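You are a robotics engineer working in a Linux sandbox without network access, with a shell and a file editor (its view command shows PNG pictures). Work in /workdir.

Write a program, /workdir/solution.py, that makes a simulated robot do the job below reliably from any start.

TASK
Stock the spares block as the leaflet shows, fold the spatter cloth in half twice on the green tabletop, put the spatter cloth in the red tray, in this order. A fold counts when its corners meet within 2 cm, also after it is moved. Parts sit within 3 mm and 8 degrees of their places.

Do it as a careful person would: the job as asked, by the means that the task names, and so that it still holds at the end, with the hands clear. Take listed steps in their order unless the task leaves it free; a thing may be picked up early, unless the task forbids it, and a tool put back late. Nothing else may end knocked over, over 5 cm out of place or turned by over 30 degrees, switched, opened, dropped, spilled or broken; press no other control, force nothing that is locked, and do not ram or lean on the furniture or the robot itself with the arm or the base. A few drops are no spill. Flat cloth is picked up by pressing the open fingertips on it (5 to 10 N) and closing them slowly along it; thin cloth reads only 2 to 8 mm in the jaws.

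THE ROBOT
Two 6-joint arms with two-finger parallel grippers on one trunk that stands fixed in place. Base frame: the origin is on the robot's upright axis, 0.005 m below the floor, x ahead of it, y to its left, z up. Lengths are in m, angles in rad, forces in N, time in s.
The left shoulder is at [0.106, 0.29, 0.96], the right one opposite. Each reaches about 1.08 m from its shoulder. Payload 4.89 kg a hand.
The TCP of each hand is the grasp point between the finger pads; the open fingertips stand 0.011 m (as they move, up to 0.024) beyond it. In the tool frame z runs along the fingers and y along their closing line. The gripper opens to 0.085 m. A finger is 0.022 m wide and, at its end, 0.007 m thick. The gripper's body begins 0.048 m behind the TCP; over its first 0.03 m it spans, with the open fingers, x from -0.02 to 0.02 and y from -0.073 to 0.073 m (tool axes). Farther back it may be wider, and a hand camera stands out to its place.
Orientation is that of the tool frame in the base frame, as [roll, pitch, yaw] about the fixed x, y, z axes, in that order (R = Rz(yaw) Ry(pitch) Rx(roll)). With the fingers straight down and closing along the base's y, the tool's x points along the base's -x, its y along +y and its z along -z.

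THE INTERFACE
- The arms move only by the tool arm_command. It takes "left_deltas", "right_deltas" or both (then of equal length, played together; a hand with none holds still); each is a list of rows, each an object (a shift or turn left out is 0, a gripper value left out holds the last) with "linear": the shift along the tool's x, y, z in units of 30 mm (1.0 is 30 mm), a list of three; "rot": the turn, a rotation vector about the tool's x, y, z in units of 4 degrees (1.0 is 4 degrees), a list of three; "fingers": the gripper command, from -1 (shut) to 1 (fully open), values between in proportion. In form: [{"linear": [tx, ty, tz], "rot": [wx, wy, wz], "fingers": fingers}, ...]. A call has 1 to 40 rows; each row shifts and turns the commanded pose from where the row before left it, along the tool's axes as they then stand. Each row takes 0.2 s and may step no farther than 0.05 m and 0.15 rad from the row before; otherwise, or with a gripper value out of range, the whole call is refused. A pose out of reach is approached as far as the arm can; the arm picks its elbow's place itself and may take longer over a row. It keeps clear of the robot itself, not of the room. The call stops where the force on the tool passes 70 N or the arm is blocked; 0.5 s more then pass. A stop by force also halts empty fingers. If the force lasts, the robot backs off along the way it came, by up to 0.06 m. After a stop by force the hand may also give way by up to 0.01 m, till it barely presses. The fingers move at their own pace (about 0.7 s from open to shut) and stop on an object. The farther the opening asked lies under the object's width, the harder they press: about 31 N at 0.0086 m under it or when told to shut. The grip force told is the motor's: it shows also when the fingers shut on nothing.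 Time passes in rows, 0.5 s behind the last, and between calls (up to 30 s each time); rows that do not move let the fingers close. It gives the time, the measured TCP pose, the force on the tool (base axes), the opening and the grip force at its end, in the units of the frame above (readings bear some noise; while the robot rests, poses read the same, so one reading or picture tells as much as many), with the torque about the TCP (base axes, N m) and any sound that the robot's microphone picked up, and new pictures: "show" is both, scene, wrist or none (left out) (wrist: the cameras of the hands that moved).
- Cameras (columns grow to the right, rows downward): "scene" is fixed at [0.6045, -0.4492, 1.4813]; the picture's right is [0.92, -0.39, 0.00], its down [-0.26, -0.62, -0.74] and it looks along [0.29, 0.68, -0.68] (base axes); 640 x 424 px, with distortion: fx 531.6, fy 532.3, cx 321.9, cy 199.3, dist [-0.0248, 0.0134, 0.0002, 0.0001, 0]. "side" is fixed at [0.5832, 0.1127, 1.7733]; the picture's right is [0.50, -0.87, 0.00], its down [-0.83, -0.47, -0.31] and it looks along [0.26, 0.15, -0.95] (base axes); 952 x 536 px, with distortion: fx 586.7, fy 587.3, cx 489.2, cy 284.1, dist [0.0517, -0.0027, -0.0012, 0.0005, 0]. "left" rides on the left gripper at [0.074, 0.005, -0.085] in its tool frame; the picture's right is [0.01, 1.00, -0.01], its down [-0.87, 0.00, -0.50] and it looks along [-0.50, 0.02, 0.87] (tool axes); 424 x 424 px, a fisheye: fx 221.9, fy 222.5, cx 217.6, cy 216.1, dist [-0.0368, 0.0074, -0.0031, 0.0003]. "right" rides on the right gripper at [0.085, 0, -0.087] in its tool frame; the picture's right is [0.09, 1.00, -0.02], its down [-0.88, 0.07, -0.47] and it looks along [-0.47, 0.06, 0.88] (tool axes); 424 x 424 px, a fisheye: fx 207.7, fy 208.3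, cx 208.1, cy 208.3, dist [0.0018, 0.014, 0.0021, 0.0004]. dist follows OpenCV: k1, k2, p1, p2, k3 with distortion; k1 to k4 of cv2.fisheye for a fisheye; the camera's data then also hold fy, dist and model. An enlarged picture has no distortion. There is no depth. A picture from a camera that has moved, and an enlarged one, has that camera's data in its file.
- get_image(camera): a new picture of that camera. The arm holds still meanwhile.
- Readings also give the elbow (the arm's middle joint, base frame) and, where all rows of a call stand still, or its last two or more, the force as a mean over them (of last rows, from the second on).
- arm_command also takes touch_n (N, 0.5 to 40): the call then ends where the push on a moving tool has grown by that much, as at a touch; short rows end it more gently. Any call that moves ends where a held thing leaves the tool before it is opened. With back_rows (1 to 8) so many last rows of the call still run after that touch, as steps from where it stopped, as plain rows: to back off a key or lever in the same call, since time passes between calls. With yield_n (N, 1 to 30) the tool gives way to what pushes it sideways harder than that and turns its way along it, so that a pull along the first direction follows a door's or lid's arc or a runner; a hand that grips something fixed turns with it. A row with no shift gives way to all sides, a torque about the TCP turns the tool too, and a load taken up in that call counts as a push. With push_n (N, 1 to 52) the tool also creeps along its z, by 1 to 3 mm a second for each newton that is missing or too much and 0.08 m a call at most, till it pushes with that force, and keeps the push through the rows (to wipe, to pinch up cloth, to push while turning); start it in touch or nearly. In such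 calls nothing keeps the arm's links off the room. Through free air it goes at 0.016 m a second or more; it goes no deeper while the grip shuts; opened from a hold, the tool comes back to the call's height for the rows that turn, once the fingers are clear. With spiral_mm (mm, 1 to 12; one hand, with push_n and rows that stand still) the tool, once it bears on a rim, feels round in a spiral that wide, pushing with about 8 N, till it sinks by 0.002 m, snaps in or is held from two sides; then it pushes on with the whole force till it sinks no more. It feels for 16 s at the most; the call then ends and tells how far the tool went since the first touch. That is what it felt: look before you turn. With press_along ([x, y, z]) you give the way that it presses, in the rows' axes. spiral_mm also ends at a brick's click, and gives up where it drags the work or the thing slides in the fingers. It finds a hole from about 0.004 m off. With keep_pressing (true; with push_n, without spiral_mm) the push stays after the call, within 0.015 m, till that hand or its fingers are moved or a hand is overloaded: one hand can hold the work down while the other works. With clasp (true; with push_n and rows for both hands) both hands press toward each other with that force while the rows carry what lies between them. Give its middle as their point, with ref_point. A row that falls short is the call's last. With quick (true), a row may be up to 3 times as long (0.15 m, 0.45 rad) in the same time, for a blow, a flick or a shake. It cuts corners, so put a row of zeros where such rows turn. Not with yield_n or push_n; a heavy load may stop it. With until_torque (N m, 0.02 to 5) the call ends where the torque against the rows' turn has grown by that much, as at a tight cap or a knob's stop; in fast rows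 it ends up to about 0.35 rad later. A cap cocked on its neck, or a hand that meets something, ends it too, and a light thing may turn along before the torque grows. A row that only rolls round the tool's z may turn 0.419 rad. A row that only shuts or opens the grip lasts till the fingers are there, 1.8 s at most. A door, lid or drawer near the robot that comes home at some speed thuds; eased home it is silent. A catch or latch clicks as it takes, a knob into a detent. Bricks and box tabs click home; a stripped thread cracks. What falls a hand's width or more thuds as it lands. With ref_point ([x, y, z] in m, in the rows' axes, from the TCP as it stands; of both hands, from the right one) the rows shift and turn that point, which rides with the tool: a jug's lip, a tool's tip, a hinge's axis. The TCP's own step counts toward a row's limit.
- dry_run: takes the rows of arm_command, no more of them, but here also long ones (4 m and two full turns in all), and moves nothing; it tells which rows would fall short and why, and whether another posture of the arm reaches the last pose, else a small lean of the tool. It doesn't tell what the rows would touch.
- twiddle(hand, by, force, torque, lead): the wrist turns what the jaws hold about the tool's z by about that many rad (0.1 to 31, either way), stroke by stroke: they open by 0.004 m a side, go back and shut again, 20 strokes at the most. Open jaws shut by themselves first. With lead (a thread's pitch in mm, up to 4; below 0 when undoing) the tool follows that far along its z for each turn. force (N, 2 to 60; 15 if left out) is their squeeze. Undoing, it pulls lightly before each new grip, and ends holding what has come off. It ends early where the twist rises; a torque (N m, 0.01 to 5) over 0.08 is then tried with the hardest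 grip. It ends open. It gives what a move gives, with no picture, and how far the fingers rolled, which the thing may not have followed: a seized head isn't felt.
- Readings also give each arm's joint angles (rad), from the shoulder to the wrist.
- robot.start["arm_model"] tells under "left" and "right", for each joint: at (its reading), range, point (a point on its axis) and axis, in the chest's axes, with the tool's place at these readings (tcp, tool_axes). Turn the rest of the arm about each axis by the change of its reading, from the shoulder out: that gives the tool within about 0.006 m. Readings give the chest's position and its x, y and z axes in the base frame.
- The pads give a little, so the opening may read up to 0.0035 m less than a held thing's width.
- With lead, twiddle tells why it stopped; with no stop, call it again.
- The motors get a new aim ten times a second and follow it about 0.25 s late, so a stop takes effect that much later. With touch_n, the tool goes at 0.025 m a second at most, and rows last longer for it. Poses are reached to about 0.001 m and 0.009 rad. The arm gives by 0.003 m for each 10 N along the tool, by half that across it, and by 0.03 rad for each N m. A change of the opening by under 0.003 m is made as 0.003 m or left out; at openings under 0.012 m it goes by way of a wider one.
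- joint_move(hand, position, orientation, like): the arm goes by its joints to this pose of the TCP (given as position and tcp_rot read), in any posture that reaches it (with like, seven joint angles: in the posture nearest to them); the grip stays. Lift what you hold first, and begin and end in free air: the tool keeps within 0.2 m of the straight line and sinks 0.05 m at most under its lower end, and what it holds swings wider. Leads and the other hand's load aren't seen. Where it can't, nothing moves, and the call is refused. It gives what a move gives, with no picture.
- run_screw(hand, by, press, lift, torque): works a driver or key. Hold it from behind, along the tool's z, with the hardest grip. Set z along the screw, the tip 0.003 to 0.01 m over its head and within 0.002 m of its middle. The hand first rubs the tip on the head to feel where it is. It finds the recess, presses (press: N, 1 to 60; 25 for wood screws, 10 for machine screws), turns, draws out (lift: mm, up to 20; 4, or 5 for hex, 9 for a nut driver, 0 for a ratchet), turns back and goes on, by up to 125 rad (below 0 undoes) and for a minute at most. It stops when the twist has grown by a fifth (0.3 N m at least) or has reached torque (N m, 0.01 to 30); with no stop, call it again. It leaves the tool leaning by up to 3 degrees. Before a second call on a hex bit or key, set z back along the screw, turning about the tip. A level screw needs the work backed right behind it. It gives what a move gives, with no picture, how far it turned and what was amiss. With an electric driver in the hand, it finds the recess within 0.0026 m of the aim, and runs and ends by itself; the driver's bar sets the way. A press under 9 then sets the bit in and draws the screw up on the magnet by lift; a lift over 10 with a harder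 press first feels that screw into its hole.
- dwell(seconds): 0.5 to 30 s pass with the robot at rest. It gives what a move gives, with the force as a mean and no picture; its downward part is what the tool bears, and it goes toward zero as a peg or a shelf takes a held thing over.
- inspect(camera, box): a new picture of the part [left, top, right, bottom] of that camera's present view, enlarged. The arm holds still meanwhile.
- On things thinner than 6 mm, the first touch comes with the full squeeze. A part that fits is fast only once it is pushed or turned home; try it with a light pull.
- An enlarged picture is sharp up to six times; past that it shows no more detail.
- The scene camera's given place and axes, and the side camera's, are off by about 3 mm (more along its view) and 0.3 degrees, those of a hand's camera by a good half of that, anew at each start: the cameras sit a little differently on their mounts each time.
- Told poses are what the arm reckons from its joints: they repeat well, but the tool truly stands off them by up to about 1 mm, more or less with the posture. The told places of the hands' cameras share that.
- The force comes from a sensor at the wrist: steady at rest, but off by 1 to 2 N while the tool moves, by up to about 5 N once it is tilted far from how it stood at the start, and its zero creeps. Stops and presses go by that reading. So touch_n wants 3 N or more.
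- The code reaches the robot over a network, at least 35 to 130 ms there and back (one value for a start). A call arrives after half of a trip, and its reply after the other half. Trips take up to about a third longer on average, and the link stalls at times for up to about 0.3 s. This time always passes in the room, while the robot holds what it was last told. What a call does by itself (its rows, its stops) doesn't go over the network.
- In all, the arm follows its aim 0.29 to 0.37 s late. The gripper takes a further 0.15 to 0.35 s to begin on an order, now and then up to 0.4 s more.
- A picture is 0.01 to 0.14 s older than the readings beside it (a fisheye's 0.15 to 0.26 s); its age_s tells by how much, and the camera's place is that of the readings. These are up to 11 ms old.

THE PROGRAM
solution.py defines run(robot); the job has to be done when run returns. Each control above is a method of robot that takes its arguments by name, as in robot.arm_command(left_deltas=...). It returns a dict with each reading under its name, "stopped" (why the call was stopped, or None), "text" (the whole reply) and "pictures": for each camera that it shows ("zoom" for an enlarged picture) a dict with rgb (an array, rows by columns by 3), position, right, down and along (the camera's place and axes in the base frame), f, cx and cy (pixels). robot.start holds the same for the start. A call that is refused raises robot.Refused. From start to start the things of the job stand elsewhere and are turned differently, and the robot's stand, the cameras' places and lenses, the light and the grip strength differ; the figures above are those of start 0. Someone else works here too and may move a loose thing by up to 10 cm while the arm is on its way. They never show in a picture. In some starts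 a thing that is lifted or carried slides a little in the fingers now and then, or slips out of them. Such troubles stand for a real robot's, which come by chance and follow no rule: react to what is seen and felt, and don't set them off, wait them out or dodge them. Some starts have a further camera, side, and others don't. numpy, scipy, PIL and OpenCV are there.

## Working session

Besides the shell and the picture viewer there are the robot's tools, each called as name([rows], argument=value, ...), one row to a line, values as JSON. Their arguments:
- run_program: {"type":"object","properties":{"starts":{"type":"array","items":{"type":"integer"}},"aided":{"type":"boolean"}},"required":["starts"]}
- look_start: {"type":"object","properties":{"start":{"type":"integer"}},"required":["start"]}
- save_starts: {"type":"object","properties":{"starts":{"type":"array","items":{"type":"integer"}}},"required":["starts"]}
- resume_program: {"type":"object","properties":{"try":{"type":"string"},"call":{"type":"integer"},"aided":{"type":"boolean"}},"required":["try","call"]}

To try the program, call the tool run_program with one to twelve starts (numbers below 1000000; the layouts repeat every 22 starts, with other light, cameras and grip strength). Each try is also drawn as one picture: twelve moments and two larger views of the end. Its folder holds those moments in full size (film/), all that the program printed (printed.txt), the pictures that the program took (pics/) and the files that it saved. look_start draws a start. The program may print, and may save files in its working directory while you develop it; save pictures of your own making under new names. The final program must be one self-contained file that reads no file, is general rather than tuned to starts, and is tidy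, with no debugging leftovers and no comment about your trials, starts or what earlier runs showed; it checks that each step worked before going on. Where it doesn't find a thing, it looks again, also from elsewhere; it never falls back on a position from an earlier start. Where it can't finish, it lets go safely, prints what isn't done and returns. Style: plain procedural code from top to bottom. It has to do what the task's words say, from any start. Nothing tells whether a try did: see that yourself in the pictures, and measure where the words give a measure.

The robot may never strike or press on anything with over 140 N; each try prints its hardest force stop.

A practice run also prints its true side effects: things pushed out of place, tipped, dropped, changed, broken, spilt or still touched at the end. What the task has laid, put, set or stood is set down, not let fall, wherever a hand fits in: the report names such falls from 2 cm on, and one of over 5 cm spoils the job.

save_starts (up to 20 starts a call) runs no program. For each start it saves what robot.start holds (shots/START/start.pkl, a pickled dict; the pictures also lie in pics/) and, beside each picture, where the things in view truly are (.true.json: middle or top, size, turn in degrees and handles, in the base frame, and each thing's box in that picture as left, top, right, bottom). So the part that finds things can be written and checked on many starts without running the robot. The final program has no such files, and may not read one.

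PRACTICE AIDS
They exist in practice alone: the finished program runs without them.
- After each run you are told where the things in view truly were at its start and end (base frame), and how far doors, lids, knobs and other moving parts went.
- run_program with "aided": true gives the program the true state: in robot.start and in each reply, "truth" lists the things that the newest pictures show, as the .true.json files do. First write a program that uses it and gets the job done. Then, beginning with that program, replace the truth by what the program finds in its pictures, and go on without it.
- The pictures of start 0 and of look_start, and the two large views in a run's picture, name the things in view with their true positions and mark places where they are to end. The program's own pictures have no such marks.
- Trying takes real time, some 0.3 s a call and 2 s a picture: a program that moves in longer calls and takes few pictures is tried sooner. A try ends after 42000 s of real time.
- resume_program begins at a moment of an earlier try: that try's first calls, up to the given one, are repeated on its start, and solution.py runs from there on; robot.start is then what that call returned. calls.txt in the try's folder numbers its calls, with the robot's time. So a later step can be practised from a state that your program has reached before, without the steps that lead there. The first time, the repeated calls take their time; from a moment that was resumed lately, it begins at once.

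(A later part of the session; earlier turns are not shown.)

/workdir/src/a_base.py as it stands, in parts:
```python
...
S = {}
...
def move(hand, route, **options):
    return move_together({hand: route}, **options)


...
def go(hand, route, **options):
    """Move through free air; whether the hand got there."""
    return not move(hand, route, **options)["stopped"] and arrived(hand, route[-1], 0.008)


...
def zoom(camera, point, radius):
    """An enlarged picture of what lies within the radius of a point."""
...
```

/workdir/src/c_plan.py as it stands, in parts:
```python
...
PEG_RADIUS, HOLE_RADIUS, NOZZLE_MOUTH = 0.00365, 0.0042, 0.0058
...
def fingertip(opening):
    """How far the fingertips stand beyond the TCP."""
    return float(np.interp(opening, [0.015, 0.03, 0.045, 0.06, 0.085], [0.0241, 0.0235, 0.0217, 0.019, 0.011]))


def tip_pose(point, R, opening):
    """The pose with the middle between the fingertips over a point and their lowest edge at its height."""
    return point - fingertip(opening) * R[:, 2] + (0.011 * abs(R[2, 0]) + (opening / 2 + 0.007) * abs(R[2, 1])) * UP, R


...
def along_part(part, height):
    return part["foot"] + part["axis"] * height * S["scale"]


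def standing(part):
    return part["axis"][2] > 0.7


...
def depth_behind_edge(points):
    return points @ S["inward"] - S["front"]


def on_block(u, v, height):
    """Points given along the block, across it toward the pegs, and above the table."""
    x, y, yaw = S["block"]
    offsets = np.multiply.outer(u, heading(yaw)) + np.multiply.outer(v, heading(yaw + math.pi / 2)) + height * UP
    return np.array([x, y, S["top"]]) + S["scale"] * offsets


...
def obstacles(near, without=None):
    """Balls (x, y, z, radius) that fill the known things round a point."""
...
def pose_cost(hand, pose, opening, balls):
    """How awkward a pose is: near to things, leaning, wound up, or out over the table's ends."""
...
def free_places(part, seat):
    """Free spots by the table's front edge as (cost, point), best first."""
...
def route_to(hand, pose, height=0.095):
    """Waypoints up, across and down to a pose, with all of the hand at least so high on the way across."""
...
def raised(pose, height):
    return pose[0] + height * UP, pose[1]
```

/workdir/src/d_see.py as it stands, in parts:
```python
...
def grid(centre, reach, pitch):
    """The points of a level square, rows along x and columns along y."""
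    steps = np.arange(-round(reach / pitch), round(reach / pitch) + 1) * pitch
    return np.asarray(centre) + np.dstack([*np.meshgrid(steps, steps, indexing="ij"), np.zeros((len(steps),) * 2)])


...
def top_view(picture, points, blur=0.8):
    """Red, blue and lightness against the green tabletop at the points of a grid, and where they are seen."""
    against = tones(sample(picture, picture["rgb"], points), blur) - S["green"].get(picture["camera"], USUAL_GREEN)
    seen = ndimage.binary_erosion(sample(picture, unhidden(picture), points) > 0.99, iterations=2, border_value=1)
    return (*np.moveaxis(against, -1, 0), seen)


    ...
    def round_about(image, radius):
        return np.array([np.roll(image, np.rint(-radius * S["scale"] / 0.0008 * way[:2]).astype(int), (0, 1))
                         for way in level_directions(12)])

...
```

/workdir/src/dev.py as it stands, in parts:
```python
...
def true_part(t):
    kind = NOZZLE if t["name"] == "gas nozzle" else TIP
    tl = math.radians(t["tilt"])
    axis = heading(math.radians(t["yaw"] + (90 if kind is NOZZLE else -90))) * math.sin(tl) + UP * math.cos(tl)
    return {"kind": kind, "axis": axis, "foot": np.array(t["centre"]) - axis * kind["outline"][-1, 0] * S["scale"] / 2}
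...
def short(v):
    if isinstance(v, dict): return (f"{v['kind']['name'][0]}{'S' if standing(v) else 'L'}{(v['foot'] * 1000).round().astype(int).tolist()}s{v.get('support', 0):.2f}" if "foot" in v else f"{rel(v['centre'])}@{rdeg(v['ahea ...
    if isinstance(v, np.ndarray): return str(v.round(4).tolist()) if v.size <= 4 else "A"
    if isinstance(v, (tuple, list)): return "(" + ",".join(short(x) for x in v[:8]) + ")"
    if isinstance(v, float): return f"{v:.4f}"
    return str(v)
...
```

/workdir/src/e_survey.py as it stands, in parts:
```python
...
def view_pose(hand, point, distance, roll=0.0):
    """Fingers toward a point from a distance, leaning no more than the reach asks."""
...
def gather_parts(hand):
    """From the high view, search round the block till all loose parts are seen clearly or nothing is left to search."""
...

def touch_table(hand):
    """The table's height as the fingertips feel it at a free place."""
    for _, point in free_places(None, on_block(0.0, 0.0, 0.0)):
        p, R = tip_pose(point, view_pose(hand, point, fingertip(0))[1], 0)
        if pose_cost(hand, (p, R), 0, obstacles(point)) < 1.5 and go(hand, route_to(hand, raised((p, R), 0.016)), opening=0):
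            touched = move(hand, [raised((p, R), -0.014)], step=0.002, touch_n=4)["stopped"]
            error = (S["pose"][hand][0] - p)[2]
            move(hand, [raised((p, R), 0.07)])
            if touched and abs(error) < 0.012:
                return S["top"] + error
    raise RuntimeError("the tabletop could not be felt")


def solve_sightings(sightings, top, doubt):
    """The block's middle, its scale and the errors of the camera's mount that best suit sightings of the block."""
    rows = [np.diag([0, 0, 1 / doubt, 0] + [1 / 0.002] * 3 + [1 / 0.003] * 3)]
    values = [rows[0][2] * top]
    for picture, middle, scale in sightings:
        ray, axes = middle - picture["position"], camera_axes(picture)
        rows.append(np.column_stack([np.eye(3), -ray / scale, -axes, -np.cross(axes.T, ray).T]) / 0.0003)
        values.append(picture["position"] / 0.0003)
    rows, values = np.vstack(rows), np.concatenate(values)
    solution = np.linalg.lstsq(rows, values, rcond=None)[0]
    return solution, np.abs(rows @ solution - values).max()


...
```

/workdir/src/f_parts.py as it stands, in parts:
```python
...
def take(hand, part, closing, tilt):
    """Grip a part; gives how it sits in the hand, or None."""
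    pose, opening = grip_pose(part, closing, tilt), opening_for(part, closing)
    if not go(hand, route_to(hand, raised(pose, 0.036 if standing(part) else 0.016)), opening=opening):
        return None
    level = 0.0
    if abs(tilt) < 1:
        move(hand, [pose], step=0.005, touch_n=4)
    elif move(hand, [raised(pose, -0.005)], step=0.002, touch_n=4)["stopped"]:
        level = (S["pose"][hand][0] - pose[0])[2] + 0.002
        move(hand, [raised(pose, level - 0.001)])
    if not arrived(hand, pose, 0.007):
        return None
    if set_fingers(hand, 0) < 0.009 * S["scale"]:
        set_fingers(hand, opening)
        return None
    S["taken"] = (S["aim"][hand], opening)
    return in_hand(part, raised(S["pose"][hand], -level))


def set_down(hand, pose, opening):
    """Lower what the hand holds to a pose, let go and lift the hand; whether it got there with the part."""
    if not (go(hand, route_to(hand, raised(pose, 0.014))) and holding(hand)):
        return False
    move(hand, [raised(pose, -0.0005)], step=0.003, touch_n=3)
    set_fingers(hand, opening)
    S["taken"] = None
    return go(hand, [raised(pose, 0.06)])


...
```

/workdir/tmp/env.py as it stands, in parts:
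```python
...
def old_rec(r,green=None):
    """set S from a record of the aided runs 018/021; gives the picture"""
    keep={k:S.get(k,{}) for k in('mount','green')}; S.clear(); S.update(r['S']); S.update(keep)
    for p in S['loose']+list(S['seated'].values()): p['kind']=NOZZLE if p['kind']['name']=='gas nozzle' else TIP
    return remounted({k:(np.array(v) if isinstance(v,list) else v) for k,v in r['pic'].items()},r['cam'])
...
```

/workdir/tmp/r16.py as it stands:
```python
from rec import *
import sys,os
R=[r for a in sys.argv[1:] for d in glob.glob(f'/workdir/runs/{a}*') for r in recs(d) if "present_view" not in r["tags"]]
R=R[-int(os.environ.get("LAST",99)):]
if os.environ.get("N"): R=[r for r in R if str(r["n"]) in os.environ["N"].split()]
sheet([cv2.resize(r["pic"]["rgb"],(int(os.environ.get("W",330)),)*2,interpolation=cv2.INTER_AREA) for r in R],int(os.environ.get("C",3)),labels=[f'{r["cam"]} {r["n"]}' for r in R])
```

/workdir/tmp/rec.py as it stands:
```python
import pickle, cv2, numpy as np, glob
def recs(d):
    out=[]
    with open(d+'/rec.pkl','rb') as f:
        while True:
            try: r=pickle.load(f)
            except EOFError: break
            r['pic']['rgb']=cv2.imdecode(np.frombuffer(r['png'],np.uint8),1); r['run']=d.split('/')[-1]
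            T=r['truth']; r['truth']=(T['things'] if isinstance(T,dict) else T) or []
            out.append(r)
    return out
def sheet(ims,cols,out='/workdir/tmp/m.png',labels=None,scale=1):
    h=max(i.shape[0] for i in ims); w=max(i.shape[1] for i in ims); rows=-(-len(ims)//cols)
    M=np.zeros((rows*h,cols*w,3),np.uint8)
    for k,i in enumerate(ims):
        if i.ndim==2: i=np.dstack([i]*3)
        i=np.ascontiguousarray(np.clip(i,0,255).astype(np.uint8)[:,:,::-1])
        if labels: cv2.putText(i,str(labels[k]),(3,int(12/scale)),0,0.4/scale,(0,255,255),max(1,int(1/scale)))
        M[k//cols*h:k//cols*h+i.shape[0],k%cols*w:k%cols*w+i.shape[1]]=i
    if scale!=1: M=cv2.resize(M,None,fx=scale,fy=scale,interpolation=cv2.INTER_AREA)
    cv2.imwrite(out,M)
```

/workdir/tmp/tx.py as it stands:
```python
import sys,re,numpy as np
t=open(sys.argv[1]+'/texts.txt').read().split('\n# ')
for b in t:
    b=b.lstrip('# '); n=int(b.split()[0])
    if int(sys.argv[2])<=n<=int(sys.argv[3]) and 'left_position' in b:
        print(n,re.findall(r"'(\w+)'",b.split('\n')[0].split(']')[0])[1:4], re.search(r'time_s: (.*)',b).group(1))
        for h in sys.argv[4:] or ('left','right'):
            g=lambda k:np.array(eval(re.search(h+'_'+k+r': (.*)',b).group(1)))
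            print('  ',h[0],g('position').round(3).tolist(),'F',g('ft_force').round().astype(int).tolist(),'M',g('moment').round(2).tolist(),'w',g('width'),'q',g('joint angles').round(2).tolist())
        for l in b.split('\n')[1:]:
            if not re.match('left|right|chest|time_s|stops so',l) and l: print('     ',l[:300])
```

View /workdir/tmp/m.png

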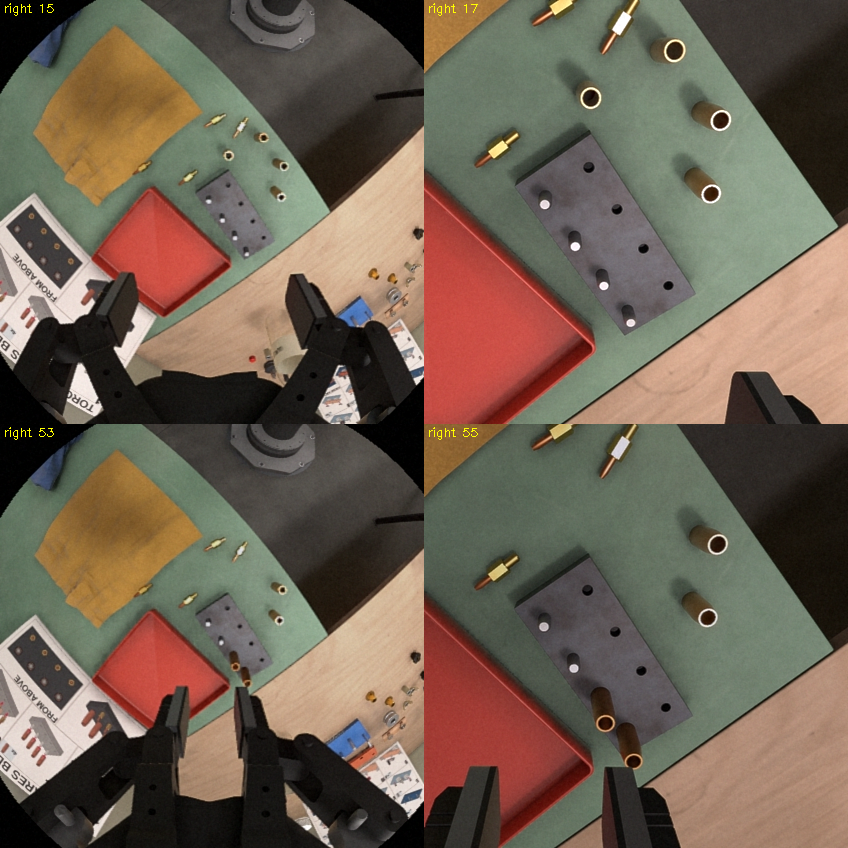

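```bash
cd /workdir; grep -n "^def \|^# ---" src/d_see.py | tr '\n' ';' | cut -c1-2200; echo; sed -n '1,/^def find_table/p' src/d_see.py
```

```text
3:# ---------------------------------------------------------------- reading pictures;9:def grid(centre, reach, pitch):;15:def sample(picture, image, points):;21:def cover(mask, picture, points, value):;28:def unhidden(picture):;39:def tones(rgb, blur=0.8):;45:def top_view(picture, points, blur=0.8):;52:def ramp(value, low, high):;56:def patches(mask, opening=1):;63:def rectangle(points):;69:def depth_in(outline, point):;74:def edge_map(picture, blur):;84:def edge_support(picture, edges, points, tangents):;93:def fit_contour(picture, contour, pivot, spread, share):;118:def circle(centre, axis, radius, count=20):;126:def line(a, b, count):;130:def joined(pieces):;136:def hexagon_pieces(part, toward):;148:def part_contour(part, eye):;171:def block_contour():;183:def block_outline(height=BLOCK_HEIGHT):;187:# ---------------------------------------------------------------- finding the block and the parts;189:def refit_block(picture, spread, pivot=None):;198:def best_matches(image, shapes, band):;207:def find_block(picture, centre):;220:def peaks(score, apart, least):;225:def refit_part(picture, part, spread=0.002):;235:def standing_candidates(picture, centre, reach, level):;250:def lying_candidates(picture, centre, reach, level, kind):;266:def part_shade(picture, part):;273:def find_parts(picture, centre, reach, level):;296:def update_block(picture, spread, least=LEAST_SUPPORT, pivot=None):;305:def search_block(picture, places, resize):;323:def check_seat(picture, kind, index):;333:# ---------------------------------------------------------------- finding the tray, the table and the cloth;335:def find_tray(picture, centre, reach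):;350:def measure_green(picture, centre):;360:def find_table(picture):;381:def edge_error(picture, outline):;392:def cloth_points(picture, centre, reach, pitch=0.002):;406:def cloth_shape(points, ahead):;417:def cloth_corner(points, u, v):;423:def edge_between(left, right):;428:def near_edge(shape):;432:def clutter(picture, centre):;440:def hull(points):;



# ---------------------------------------------------------------- reading pictures

# The tones of a green tabletop, until they are measured for a camera.
USUAL_GREEN = np.array([-0.15, -0.15, 4.7])


def grid(centre, reach, pitch):
    """The points of a level square, rows along x and columns along y."""
    steps = np.arange(-round(reach / pitch), round(reach / pitch) + 1) * pitch
    return np.asarray(centre) + np.dstack([*np.meshgrid(steps, steps, indexing="ij"), np.zeros((len(steps),) * 2)])


def sample(picture, image, points):
    """The values of an image that belongs to a picture, at a two-dimensional array of points."""
    pixels = np.clip(project(picture, points), -5, 5000).astype(np.float32)
    return cv2.remap(image, pixels[..., 0], pixels[..., 1], cv2.INTER_LINEAR)


def cover(mask, picture, points, value):
    """Paint what a convex thing covers in a picture."""
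    points = points[(points - picture["position"]) @ picture["along"] > 0.01]
    if len(points) > 2:
        cv2.fillConvexPoly(mask, cv2.convexHull(np.int32(np.clip(project(picture, points), -3e4, 3e4))), value)


def unhidden(picture):
    """One where a picture is not covered by fingers, else zero."""
    mask = np.ones(picture["rgb"].shape[:2], np.float32)
    for (p, R), width in picture["hands"].values():
        for low, high in list(zip(*hand_boxes(width)))[:7]:
            corners = np.array(np.meshgrid(*zip(low - 0.002, high + 0.002))).reshape(3, -1).T
            for side in (1, -1):
                cover(mask, picture, p + corners * [1, side, 1] @ R.T, 0)
    return mask


def tones(rgb, blur=0.8):
    """Red against green, blue against green and lightness, as logarithms."""
    r, g, b = np.moveaxis(np.log(cv2.GaussianBlur(np.float32(rgb), (0, 0), blur) + 6), -1, 0)
    return np.dstack([r - g, b - g, (r + g + b) / 3])


def top_view(picture, points, blur=0.8):
    """Red, blue and lightness against the green tabletop at the points of a grid, and where they are seen."""
    against = tones(sample(picture, picture["rgb"], points), blur) - S["green"].get(picture["camera"], USUAL_GREEN)
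    seen = ndimage.binary_erosion(sample(picture, unhidden(picture), points) > 0.99, iterations=2, border_value=1)
    return (*np.moveaxis(against, -1, 0), seen)


def ramp(value, low, high):
    return np.float32(np.clip((value - low) / (high - low), 0, 1))


def patches(mask, opening=1):
    """The connected parts of a mask without its thin bits, largest first."""
    labels, count = ndimage.label(ndimage.binary_opening(mask, iterations=opening))
    sizes = np.bincount(labels.ravel(), minlength=count + 1)[1:]
    return [labels == index + 1 for index in np.argsort(-sizes)[:6]]


def rectangle(points):
    """The corners of the least rectangle round level points."""
    corners = cv2.boxPoints(cv2.minAreaRect(np.float32(points[:, :2] * 1000))) / 1000
    return np.column_stack([corners, np.full(4, points[0, 2])])


def depth_in(outline, point):
    """How far a point lies inside a level polygon; negative outside."""
    return cv2.pointPolygonTest(np.float32(outline[:, :2]), (float(point[0]), float(point[1])), True)


def edge_map(picture, blur):
    """The structure tensor of the colour gradient, scaled so that any clear edge has a strength near one."""
    image = cv2.GaussianBlur(tones(picture["rgb"], 0.3) * np.float32([1, 1, 0.35]), (0, 0), blur)
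    gx, gy = (cv2.Sobel(image, cv2.CV_32F, *order) / 8 for order in ((1, 0), (0, 1)))
    tensor = np.dstack([(gx * gx).sum(2), (gx * gy).sum(2), (gy * gy).sum(2)])
    strength = np.sqrt(tensor[..., 0] + tensor[..., 2])
    ceiling = cv2.dilate(strength, np.ones((2 * math.ceil(1.5 * blur) + 1,) * 2)) + 3 * np.median(strength) + 0.01 / blur
    return tensor * (unhidden(picture) / ceiling ** 2)[..., None]


def edge_support(picture, edges, points, tangents):
    """For contour points (candidates by points), how well the picture has an edge along each."""
    xx, xy, yy = np.moveaxis(sample(picture, edges, points), -1, 0)
    tx, ty = np.moveaxis(project(picture, points + 0.0005 * tangents) - project(picture, points), -1, 0)
    length = tx * tx + ty * ty + 1e-9
    crosswise = np.abs(xx * ty * ty - 2 * xy * tx * ty + yy * tx * tx) / length
    return np.sqrt(crosswise) - 0.5 * np.sqrt(np.abs(xx + yy - crosswise))


def fit_contour(picture, contour, pivot, spread, share):
    """Shift (x, y), turn and scale a contour about a pivot onto a picture's edges: that change and its support.

    The support drops where less than the given share of the contour is in view.
    """
    points, tangents, weights = contour
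    shown = weights * sample(picture, unhidden(picture), points[None])[0]
    weights = shown / max(shown.sum(), share * weights.sum())
    pixel = 0.001 / np.linalg.norm(np.diff(project(picture, [pivot, pivot + 0.001 * picture["right"]]), axis=0))
    draws = np.random.default_rng(0).standard_normal((14, 260, 4))
    best, shape, maps = np.zeros(4), np.diag(np.square(spread)), {}
    for draw in draws:
        changes = best + np.vstack([draw, np.zeros(4)]) @ np.linalg.cholesky(shape + 1e-14 * np.eye(4)).T
        blur = float(np.clip(round(math.sqrt(shape[0, 0] + shape[1, 1]) / pixel / 2.5), 1, 5))
        if blur not in maps:
            maps[blur] = edge_map(picture, blur)
        turns = Rotation.from_rotvec(np.outer(changes[:, 2], UP)).as_matrix().transpose(0, 2, 1)
        moved = pivot + (points - pivot) @ turns * (1 + changes[:, 3, None, None])
        moved[..., :2] += changes[:, None, :2]
        support = edge_support(picture, maps[blur], moved, tangents @ turns) @ weights
        elite = changes[np.argsort(-support)[:12]]
        best, shape = elite[0], 0.7 * np.cov(elite.T) + 0.1 * shape
    return best, support.max()


def circle(centre, axis, radius, count=20):
    """Points of a circle, their tangents and their outward directions."""
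    a = unit(cross(axis, UP if abs(axis[2]) < 0.9 else heading(0)))
    angles = np.arange(count) * 2 * math.pi / count
    outward = np.outer(np.cos(angles), a) + np.outer(np.sin(angles), cross(axis, a))
    return centre + radius * S["scale"] * outward, np.cross(axis, outward), outward


def line(a, b, count):
    return np.linspace(a, b, 2 * count + 1)[1::2], np.tile(unit(b - a), (count, 1))


def joined(pieces):
    """One contour (points, tangents, weights) from pieces (points, tangents, weight)."""
    return (np.vstack([piece[0] for piece in pieces]), np.vstack([piece[1] for piece in pieces]),
            np.concatenate([np.full(len(piece[0]), float(piece[2])) for piece in pieces]))


def hexagon_pieces(part, toward):
    """The edges that show of a contact tip's hexagon."""
    (low, radius), (high, _) = TIP["outline"][2:4]
    low, high = along_part(part, low), along_part(part, high)
    corners = circle(np.zeros(3), part["axis"], radius, 6)[0]
    shown = (corners + np.roll(corners, 1, 0)) @ toward > 0
    pieces = [(*line(low + corner, high + corner, 7), 1) for corner in corners[shown | np.roll(shown, -1)]]
    for end, facing in ((low, -toward @ part["axis"]), (high, toward @ part["axis"])):
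        pieces += [(*line(end + corners[k - 1], end + corners[k], 3), 1) for k in range(6) if shown[k] or facing > 0.3]
    return pieces


def part_contour(part, eye):
    """The edges of a part that show from a viewpoint: its flanks, shoulders and ends."""
    outline, axis = part["kind"]["outline"], part["axis"]
    toward = unit(eye - along_part(part, outline[-1, 0] / 2))
    side, facing = unit(cross(axis, toward)) * S["scale"], toward @ axis
    closed = np.vstack([(0, 0), outline, (outline[-1, 0], 0)])
    steps, pieces = list(zip(closed, closed[1:])), []
    if part["kind"] is TIP:
        steps, pieces = steps[:0 if standing(part) else 2] + steps[5:], hexagon_pieces(part, toward)
    for (h0, r0), (h1, r1) in steps:
        a, b = along_part(part, h0), along_part(part, h1)
        if h1 - h0 > 0.001:
            count = round((h1 - h0) * math.sqrt(1 - facing ** 2) / 0.002)
            pieces += [(*line(a + sign * r0 * side, b + sign * r1 * side, count), 1) for sign in (1, -1)]
        else:
            points, tangents, outward = circle(a, axis, max(r0, r1))
            shown = (outward @ toward > 0.1 * math.sqrt(1 - facing ** 2)) | (np.sign(r0 - r1) * facing > 0.4)
            pieces.append((points[shown], tangents[shown], 150 * max(r0, r1)))
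    if part["kind"] is NOZZLE and facing > 0.5:
        pieces.append((*circle(along_part(part, outline[-1, 0]), axis, NOZZLE_MOUTH)[:2], 2))
    return joined(pieces)


def block_contour():
    """The edges of the block: its top face, the empty holes and the bare pegs, or the nozzles on them."""
    corners = block_outline()
    pieces = [(*line(a, b, round(np.linalg.norm(b - a) / 0.006)), 1) for a, b in zip(corners, np.roll(corners, 1, 0))]
    for index, (hole, peg) in enumerate(zip(seats(TIP), seats(NOZZLE, PEG_TOP))):
        if (TIP["name"], index) not in S["seated"]:
            pieces.append((*circle(hole, UP, HOLE_RADIUS, 14)[:2], 2.5))
        if (NOZZLE["name"], index) not in S["seated"]:
            pieces.append((*circle(peg, UP, PEG_RADIUS, 10)[:2], 1))
    return joined(pieces)


def block_outline(height=BLOCK_HEIGHT):
    return on_block(np.array([-1, 1, 1, -1]) * BLOCK_LENGTH / 2, np.array([-1, -1, 1, 1]) * BLOCK_WIDTH / 2, height)


# ---------------------------------------------------------------- finding the block and the parts

def refit_block(picture, spread, pivot=None):
    """The block's place and scale that suit a picture best, near the present ones, and their support."""
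    middle = on_block(0.0, 0.0, 0.0)
    pivot = middle if pivot is None else at_height(pivot, middle[2])
    change, support = fit_contour(picture, block_contour(), pivot, spread, 0.25)
    middle = pivot + turn(UP, change[2]) @ (middle - pivot)
    return (*(middle[:2] + change[:2]), S["block"][2] + change[2]), S["scale"] * (1 + change[3]), support


def best_matches(image, shapes, band):
    """For each pixel, how well the best of the shapes covers bright pixels with dark ones round it, and which."""
    scores = []
    for shape in shapes:
        rim = ndimage.binary_dilation(shape, iterations=band) & ~ndimage.binary_dilation(shape)
        scores.append(cv2.filter2D(image, -1, np.float32(shape / shape.sum() - rim / rim.sum())))
    return np.max(scores, 0), np.argmax(scores, 0)


def find_block(picture, centre):
    """Search a wide picture for the grey block; gives up to three places (x, y, yaw), each good for either way round."""
    points = grid(at_height(centre, S["top"] + BLOCK_HEIGHT), 0.45, 0.003)
    red, blue, light, seen = top_view(picture, points)
    grey = ramp(np.minimum(red, blue + 0.04), 0.03, 0.1) * ramp(red - blue, 0.3, 0.2) * ramp(light, 0.3, 0.1)
    grey *= seen & (points @ S["inward"] > S["front"] + 0.004)
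    offsets, angles = grid(np.zeros(3), 0.11, 0.003), np.arange(36) * math.pi / 36
    score, which = best_matches(grey, [(abs(offsets @ heading(angle)) < BLOCK_LENGTH * S["scale"] / 2)
                                       & (abs(offsets @ heading(angle + math.pi / 2)) < BLOCK_WIDTH * S["scale"] / 2)
                                       for angle in angles], 5)
    return [(*points[at][:2], angles[which[at]]) for at in peaks(score, 20, 0.3)[:3]]


def peaks(score, apart, least):
    found = np.argwhere((score == ndimage.maximum_filter(score, 2 * apart + 1)) & (score > least))
    return sorted(map(tuple, found), key=lambda at: -score[at])


def refit_part(picture, part, spread=0.002):
    """A part as it suits a picture best near its present place, with its support."""
    pivot = along_part(part, part["kind"]["waist"])
    twist = 0.3 * (part["kind"] is TIP) if standing(part) else 0.1
    change, support = fit_contour(picture, part_contour(part, picture["position"]), pivot, (spread, spread, twist, 0), 0.85)
    swing = turn(UP, change[2])
    return dict(part, foot=pivot + [*change[:2], 0] + swing @ (part["foot"] - pivot), axis=swing @ part["axis"],
                support=support)


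def standing_candidates(picture, centre, reach, level):
    """Upright nozzles, by the copper ring round their dark mouths."""
    height = NOZZLE["outline"][-1, 0] * S["scale"]
    points = grid(at_height(centre, level + height), reach, 0.0008)
    red, blue, light, seen = top_view(picture, points, 0.6)

    def round_about(image, radius):
        return np.array([np.roll(image, np.rint(-radius * S["scale"] / 0.0008 * way[:2]).astype(int), (0, 1))
                         for way in level_directions(12)])

    step = np.sort(round_about(light, NOZZLE_MOUTH + 0.0008) - round_about(light, NOZZLE_MOUTH - 0.0016), 0)[1]
    score = step * seen * (np.sort(round_about(red - blue, NOZZLE_MOUTH + 0.0008), 0)[4] > 0.15)
    return [{"kind": NOZZLE, "foot": points[at] - height * UP, "axis": UP} for at in peaks(score, 8, 0.1)[:10]]


def lying_candidates(picture, centre, reach, level, kind):
    """Lying parts of a kind, by their outlines in the colours of copper and brass."""
    points = grid(at_height(centre, level + kind["rest"] * S["scale"]), reach, 0.001)
    red, blue, light, seen = top_view(picture, points)
    rgb = sample(picture, picture["rgb"], points)
    rgb = rgb[tuple(ndimage.distance_transform_edt(~seen, return_distances=False, return_indices=True))]
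    unlike = np.linalg.norm((tones(rgb) - tones(cv2.medianBlur(rgb, 61))) * [1, 1, 0.5], axis=2)
    metal = ramp(unlike, 0.12, 0.3) * np.maximum(ramp(red - blue, 0.2, 0.4), ramp(light, 0.4, 0.6)) * seen
    offsets, ways = grid(np.zeros(3), 0.038, 0.001) / S["scale"], level_directions(32)
    shapes = [abs(offsets @ cross(UP, way)) < np.interp(offsets @ way + kind["waist"], *kind["outline"].T, 0, 0)
              for way in ways]
    score, which = best_matches(np.float32(metal), shapes, 5)
    return [lying_part(kind, points[at], sign * ways[which[at]], level, shift * (kind["outline"][-1, 0] - 2 * kind["waist"]))
            for at in peaks(score, 8, 0.45 if kind is TIP else 0.55)[:8] for sign, shift in ((1, 0), (-1, -1))]


def part_shade(picture, part):
    """The pixels that a part covers."""
    mask = np.zeros(picture["rgb"].shape[:2], np.uint8)
    cover(mask, picture, np.vstack([circle(along_part(part, h), part["axis"], r)[0] for h, r in part["kind"]["outline"]]), 1)
    return mask > 0


def find_parts(picture, centre, reach, level):
    """The loose parts that stand or lie at a level round a point, each with the support that its edges have."""
    taken = np.zeros(picture["rgb"].shape[:2], np.uint8)
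    for a, b in zip(S["tray"], np.roll(S["tray"], 1, 0)):
        cover(taken, picture, np.array([at_height(end + 0.004 * way, S["top"] + height) for end in (a, b)
                                        for way in level_directions(6) for height in (0, TRAY_RIM)]), 1)
    for part in S["seated"].values():
        taken |= part_shade(picture, part)
    candidates = (standing_candidates(picture, centre, reach, level)
                  + [part for kind in KINDS for part in lying_candidates(picture, centre, reach, level, kind)])

    def is_free(part):
        shade = part_shade(picture, part)
        return shade.any() and taken[shade].mean() < 0.45

    parts = []
    for part in sorted((refit_part(picture, part) for part in candidates if is_free(part)), key=lambda p: -p["support"]):
        if part["support"] > LEAST_SUPPORT and is_free(part):
            taken |= part_shade(picture, part)
            parts.append(part)
    return parts


def update_block(picture, spread, least=LEAST_SUPPORT, pivot=None):
    """Take the block's place from a picture if it shows the block near the present one."""
    block, scale, support = refit_block(picture, spread, pivot)
    if support > least:
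        S["block"], S["scale"] = block, scale
        S["seated"] = {(name, index): seated_part(part["kind"], index) for (name, index), part in S["seated"].items()}
    return support > least


def search_block(picture, places, resize):
    """Take the best of some rough places of the block if the picture bears it out.

    The holes and pegs tell which way round an empty block stands; a stocked one is taken not to have turned about.
    """
    before, spread, fits = S["block"], (0.004, 0.004, 0.04, resize), []
    for x, y, yaw in places:
        for way in (yaw, yaw + math.pi):
            if not S["seated"] or math.cos(way - before[2]) > 0:
                S["block"] = (x, y, way)
                fits.append(refit_block(picture, spread))
    S["block"] = max(fits, key=lambda fit: fit[2], default=(before,))[0]
    if fits and update_block(picture, spread, 0.33):
        return True
    S["block"] = before
    return False


def check_seat(picture, kind, index):
    """Note whether a picture shows a part upright and home on its seat."""
    part = seated_part(kind, index)
    seen = refit_part(picture, part, 0.0012)
    S["seated"].pop((kind["name"], index), None)
    if seen["support"] > 0.33 and np.linalg.norm(seen["foot"] - part["foot"]) < 0.004:
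        S["seated"][kind["name"], index] = part
    return (kind["name"], index) in S["seated"]


# ---------------------------------------------------------------- finding the tray, the table and the cloth

def find_tray(picture, centre, reach):
    """The area that shows of the red tray and its corners, or no area and None."""
    mask = True
    for height in (TRAY_RIM, 0):
        points = grid(at_height(centre, S["top"] + height), reach, 0.003)
        red, blue, light, seen = top_view(picture, points)
        mask = mask & seen & (red > 0.72) & (red + blue > 0.4) & (light > -1.6)
    for patch in patches(mask, 2):
        corners = rectangle(points[patch])
        sides, area = np.linalg.norm(corners[1:3] - corners[:2], axis=1), patch.sum() * 0.003 ** 2
        if sides.max() < 0.3 and area > 0.008:
            return area, corners
    return 0.0, None


def measure_green(picture, centre):
    """Note the tones of the tabletop round a point as this camera gives them, unless they are known."""
    if picture["camera"] not in S["green"]:
        *tone, seen = top_view(picture, grid(at_height(centre, S["top"]), 0.26, 0.004))
        tone = np.dstack(tone)[seen]
        tone = tone[tone[:, 2] > np.percentile(tone[:, 2], 60) - 0.6]
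        cast = tone[:, :2].max(1)
        S["green"][picture["camera"]] = USUAL_GREEN + np.median(tone[cast <= np.percentile(cast, 30)], 0)


def find_table(picture):
```

```bash
cd /workdir; python - <<'E'
p='/workdir/src/d_see.py'; s=open(p).read()
s=s.replace('''"""Upright nozzles, by the copper ring round their dark mouths."""''','''"""Upright nozzles, by the coppery or glaring ring round their dark mouths."""''')
s=s.replace('''    score = step * seen * (np.sort(round_about(red - blue, NOZZLE_MOUTH + 0.0008), 0)[4] > 0.15)
''','''    metal = np.maximum(red - blue - 0.15, light - 0.3)
    score = step * seen * (np.sort(round_about(metal, NOZZLE_MOUTH + 0.0008), 0)[4] > 0)
''')
open(p,'w').write(s)
E
cd tmp; cat env.py | head -20; cat > q2.py <<'E'
# recall / false finds of the first gather_parts of runs
exec(open('/workdir/tmp/env.py').read())
from multiprocessing import Pool
def one(d):
    R=recs(d); i=next(k for k,r in enumerate(R) if "gather_parts" in r["tags"]); G=[]
    while "gather_parts" in R[i]["tags"]: G.append(R[i]); i+=1
    truth={}
    for r in R[i-len(G)-2:i]:
        for t in r["truth"]:
            if t["name"] in("gas nozzle","contact tip"): truth[tuple(t["centre"])]=t
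    S["green"]=G[0]["S"]["green"]; S["mount"]=G[0]["S"]["mount"]; pics=[old_rec(r) for r in G]; it=iter(pics)
    class Out(Exception): pass
    def z(*a):
        try: return next(it)
        except StopIteration: raise Out
    globals()["zoom"]=z
    try: gather_parts(G[0]["cam"]); o=''
    except Out: o='MORE '
    T=[true_part(t) for t in truth.values()]
    m=lambda a,b: a["kind"]["name"]==b["kind"]["name"] and np.linalg.norm((along_part(a,.022)-along_part(b,.022))[:2])<.008
    o+=' '.join('MISS'+short(t) for t in T if not any(m(t,p) for p in S["loose"]))+' '.join(' FALSE'+short(p) for p in S["loose"] if not any(m(t,p) for t in T))
    top=[t for r in R[:i] for t in r["truth"] if t["name"]=="green tabletop"][0]["top"][2]
    return f"{d[-12:]} n{len(G)} min{min(p['support'] for p in S['loose']):.2f} dz{(G[0]['S']['top']-top)*1000:+.1f}/{(R[i]['S']['top']-top)*1000:+.1f} {o}"
with Pool(2) as p: print(*p.map(one,sys.argv[1:]),sep='\n')
E
python q2.py ../runs/0{38,39,43,47,48,53}_*
```

```text
import sys,time,glob
from rec import *
exec(compile(''.join(open('/workdir/src/'+f).read() for f in ('a_base.py','c_plan.py','d_see.py','e_survey.py','f_parts.py','g_cloth.py','dev.py')),'prog','exec'))
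def old_rec(r,green=None):
    """set S from a record of the aided runs 018/021; gives the picture"""
    keep={k:S.get(k,{}) for k in('mount','green')}; S.clear(); S.update(r['S']); S.update(keep)
    for p in S['loose']+list(S['seated'].values()): p['kind']=NOZZLE if p['kind']['name']=='gas nozzle' else TIP
    return remounted({k:(np.array(v) if isinstance(v,list) else v) for k,v in r['pic'].items()},r['cam'])
def set_green(r):
    S['green']={}; S['mount']={}; p=old_rec(r); g=grid(on_block(0.,0.,0.),.15,.003); a,b,l,seen=top_view(p,g)
    m=seen&(g@S['inward']>S['front'])&(g@S['leftward']<S['ends'][1]); m&=a<np.percentile(a[m],50)
    S['green'][r['cam']]=np.median(np.dstack([a,b,l])[m],0)
def draw(im,p,part,col):
    for x,y in project(p,part_contour(part,p['position'])[0] if isinstance(part,dict) else part): 
        if 0<=x<im.shape[1] and 0<=y<im.shape[0]: cv2.circle(im,(int(x+.5),int(y+.5)),1,col,-1)
/038_start44 n2 min0.45 dz+5.8/-0.1 
/038_start49 n2 min0.56 dz+0.1/+0.2 
/038_start52 n2 min0.53 dz+5.0/+0.1 
/038_start59 n1 min0.49 dz+5.0/+0.5 
/039_start45 n6 min0.45 dz-0.1/+0.0 
/039_start47 n6 min0.42 dz-1.0/-0.7 
/039_start65 n2 min0.52 dz+2.5/-1.1 
/039_start74 n2 min0.52 dz+2.0/+1.6 
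/043_start46 n2 min0.50 dz-0.6/-1.0 
/043_start54 n5 min0.49 dz-1.5/-0.3 
/043_start57 n2 min0.46 dz+3.0/+0.3 
/043_start63 n6 min0.45 dz+1.9/-0.3 MISScL[646, 348, 741]s0.00
/043_start71 n2 min0.55 dz+1.8/+0.0 
/043_start81 n1 min0.49 dz-0.0/-0.1 
047_start101 n2 min0.47 dz+3.8/-0.2 
047_start103 n1 min0.47 dz+0.5/+0.3 
047_start109 n2 min0.53 dz+0.6/-0.4 
/047_start90 n3 min0.46 dz-1.3/-0.9 
/047_start93 n2 min0.53 dz+1.3/-0.3 
/047_start97 n2 min0.52 dz+0.8/-0.1 
048_start108 n1 min0.53 dz+1.8/+0.0 
048_start112 n2 min0.48 dz-1.4/-0.6 
048_start115 n2 min0.50 dz+4.7/-0.4 
048_start125 n1 min0.46 dz+5.0/+0.4 
/048_start89 n2 min0.50 dz-0.1/+0.2 
/048_start94 n6 min0.50 dz+3.4/+0.4 MISSgS[870, 602, 743]s0.00
053_start130 n2 min0.48 dz+0.7/-0.5 
053_start133 n2 min0.50 dz+1.7/+0.1 
053_start134 n6 min0.54 dz+1.1/-0.3 MISScL[696, -169, 739]s0.00 MISScL[737, -279, 739]s0.00
053_start135 n2 min0.46 dz+1.0/+0.5 
053_start137 n2 min0.53 dz+2.1/+0.1 
053_start139 n2 min0.50 dz+1.3/+1.1 
053_start141 n2 min0.49 dz-0.3/-0.2 
053_start146 n6 min0.45 dz-1.2/+7.0 
```

```bash
cd /workdir; python - <<'E'
p='/workdir/src/e_survey.py'; s=open(p).read()
a=s.index('def touch_table'); b=s.index('def solve_sightings')
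s=s[:a]+'''def looks_bare(hand, point):
    points = grid(point, 0.028, 0.001)
    red, blue, _, seen = top_view(zoom(hand, point, 0.045), points)
    return np.mean(seen & (red - blue > 0.25) & (depth_behind_edge(points) > 0.006)) < 0.01


def touch_table(hand):
    """The table's height as the fingertips feel it at a free place."""
    for _, point in free_places(None, on_block(0.0, 0.0, 0.0)):
        p, R = tip_pose(point, view_pose(hand, point, fingertip(0))[1], 0)
        if (pose_cost(hand, (p, R), 0, obstacles(point)) < 1.5 and looks_bare(hand, point)
                and go(hand, route_to(hand, raised((p, R), 0.05)), opening=0)):
            touched = move(hand, [raised((p, R), -0.014)], step=0.002, touch_n=4)["stopped"]
            error = (S["pose"][hand][0] - p)[2]
            move(hand, [raised((p, R), 0.09)])
            if touched and error < 0.006:
                return S["top"] + error
    raise RuntimeError("the tabletop could not be felt")


'''+s[b:]
open(p,'w').write(s)
p='/workdir/src/f_parts.py'; s=open(p).read()
s=s.replace("raised(pose, 0.036 if standing(part) else 0.016)","raised(pose, 0.036 if abs(tilt) < 1 else 0.02)")
s=s.replace("route_to(hand, raised(pose, 0.014))","route_to(hand, raised(pose, 0.028))")
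open(p,'w').write(s)
E
cd tmp; grep -v "see_cloth\|peek\|seen_c\|clamp" ../runs/053_start134/log.txt | cut -c1-250; python tx.py ../runs/053_start134 104 108 right; N="17 18 105 138" W=424 C=2 python r16.py 053_start134
```

```text
25 50 survey (right,0) -> right top 0.7337 sc 0.989 blk (0.8332,-0.1254,4.0502) front 0.610@-38.2 ends (-0.3297,0.5541) seated 0 loose (gS[589, -284, 734]s0.66,gS[828, -10, 734]s0.64,gS[776, -64, 734]s0.61,gS[734, -133, 734]s0.60,cL
108 219 take (right,cL[724, -205, 740]s0.62,[-0.6231, -0.7821, 0.0],1.2000) -> None 
108 219 seat_part (right,cL[724, -205, 740]s0.62,1) -> False 
117 226 survey (right,0) -> right top 0.7337 sc 0.989 blk (0.8298,-0.1232,4.0465) front 0.603@-38.6 ends (-0.3297,0.5610) seated 5 loose () TRUE top 0.734 front 0.604@-38.0
126 240 survey (right,1) -> right top 0.7337 sc 0.989 blk (0.8297,-0.1224,4.0442) front 0.605@-38.1 ends (-0.3393,0.5540) seated 5 loose (cL[747, -290, 740]s0.41) TRUE top 0.734 front 0.604@-38.0
141 289 take (right,cL[724, -205, 740]s0.61,[-0.5844, -0.8115, 0.0],1.2000) -> None 
141 289 seat_part (right,cL[724, -205, 740]s0.61,1) -> False 
145 296 survey (right,2) -> right top 0.7337 sc 0.989 blk (0.8297,-0.1234,4.0442) front 0.605@-38.5 ends (-0.3393,0.5613) seated 5 loose (cL[710, -156, 740]s0.60,cL[724, -204, 740]s0.59,cL[713, -180, 740]s0.56) TRUE top 0.734 front 0.
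205 454 survey (right,0) -> right top 0.7337 sc 0.989 blk (0.8230,-0.1245,4.0364) front 0.606@-38.4 ends (-0.3393,0.5583) seated 8 loose () TRUE top 0.734 front 0.604@-38.0
  seen_edge [30, 120] [42, 117] 1.7 0.2788 TRUE [[118,257,113],[113,-17,121],[48,-14,3],[41,244,1]] top 121 open 0.49
  SHORT 259 3 (-0.0469,0.1206,-0.1200)
  seen_edge [146, 140] [152, 149] -2.1 0.1505 TRUE [[-16,87,137],[145,73,3],[146,81,0],[-18,91,134]] top 137 open 0.33
  SHORT 287 3 (0.0500,0.2686,0.2000)
104 ['move_together', 'move', 'go'] 209.0
   r [0.703, -0.189, 0.819] F [-1, -1, 0] M [0.12, -0.11, -0.03] w 0.0255 q [0.15, 0.65, 0.0, 1.57, 2.22, 1.57, 0.52]
106 ['move_together', 'move', 'go'] 216.5
   r [0.69, -0.178, 0.771] F [2, 2, -2] M [-0.24, -0.1, -0.39] w 0.0255 q [0.47, 1.09, 0.0, 1.71, 3.6, 2.58, -2.45]
107 ['move_together', 'move', 'take'] 218.4
   r [0.69, -0.178, 0.764] F [3, 2, -1] M [-0.19, -0.04, -0.44] w 0.0255 q [0.47, 1.1, 0.0, 1.7, 3.6, 2.58, -2.45]
      stopped in row 6 (right hand): the force on the tool changed by as much as was asked; the commanded pose now lies on the row's line, as far along as the tool got
108 ['move_together', 'move', 'take'] 219.4
   r [0.691, -0.178, 0.765] F [2, 3, -2] M [-0.27, -0.07, -0.5] w 0.0255 q [0.47, 1.1, 0.0, 1.7, 3.6, 2.58, -2.45]
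```

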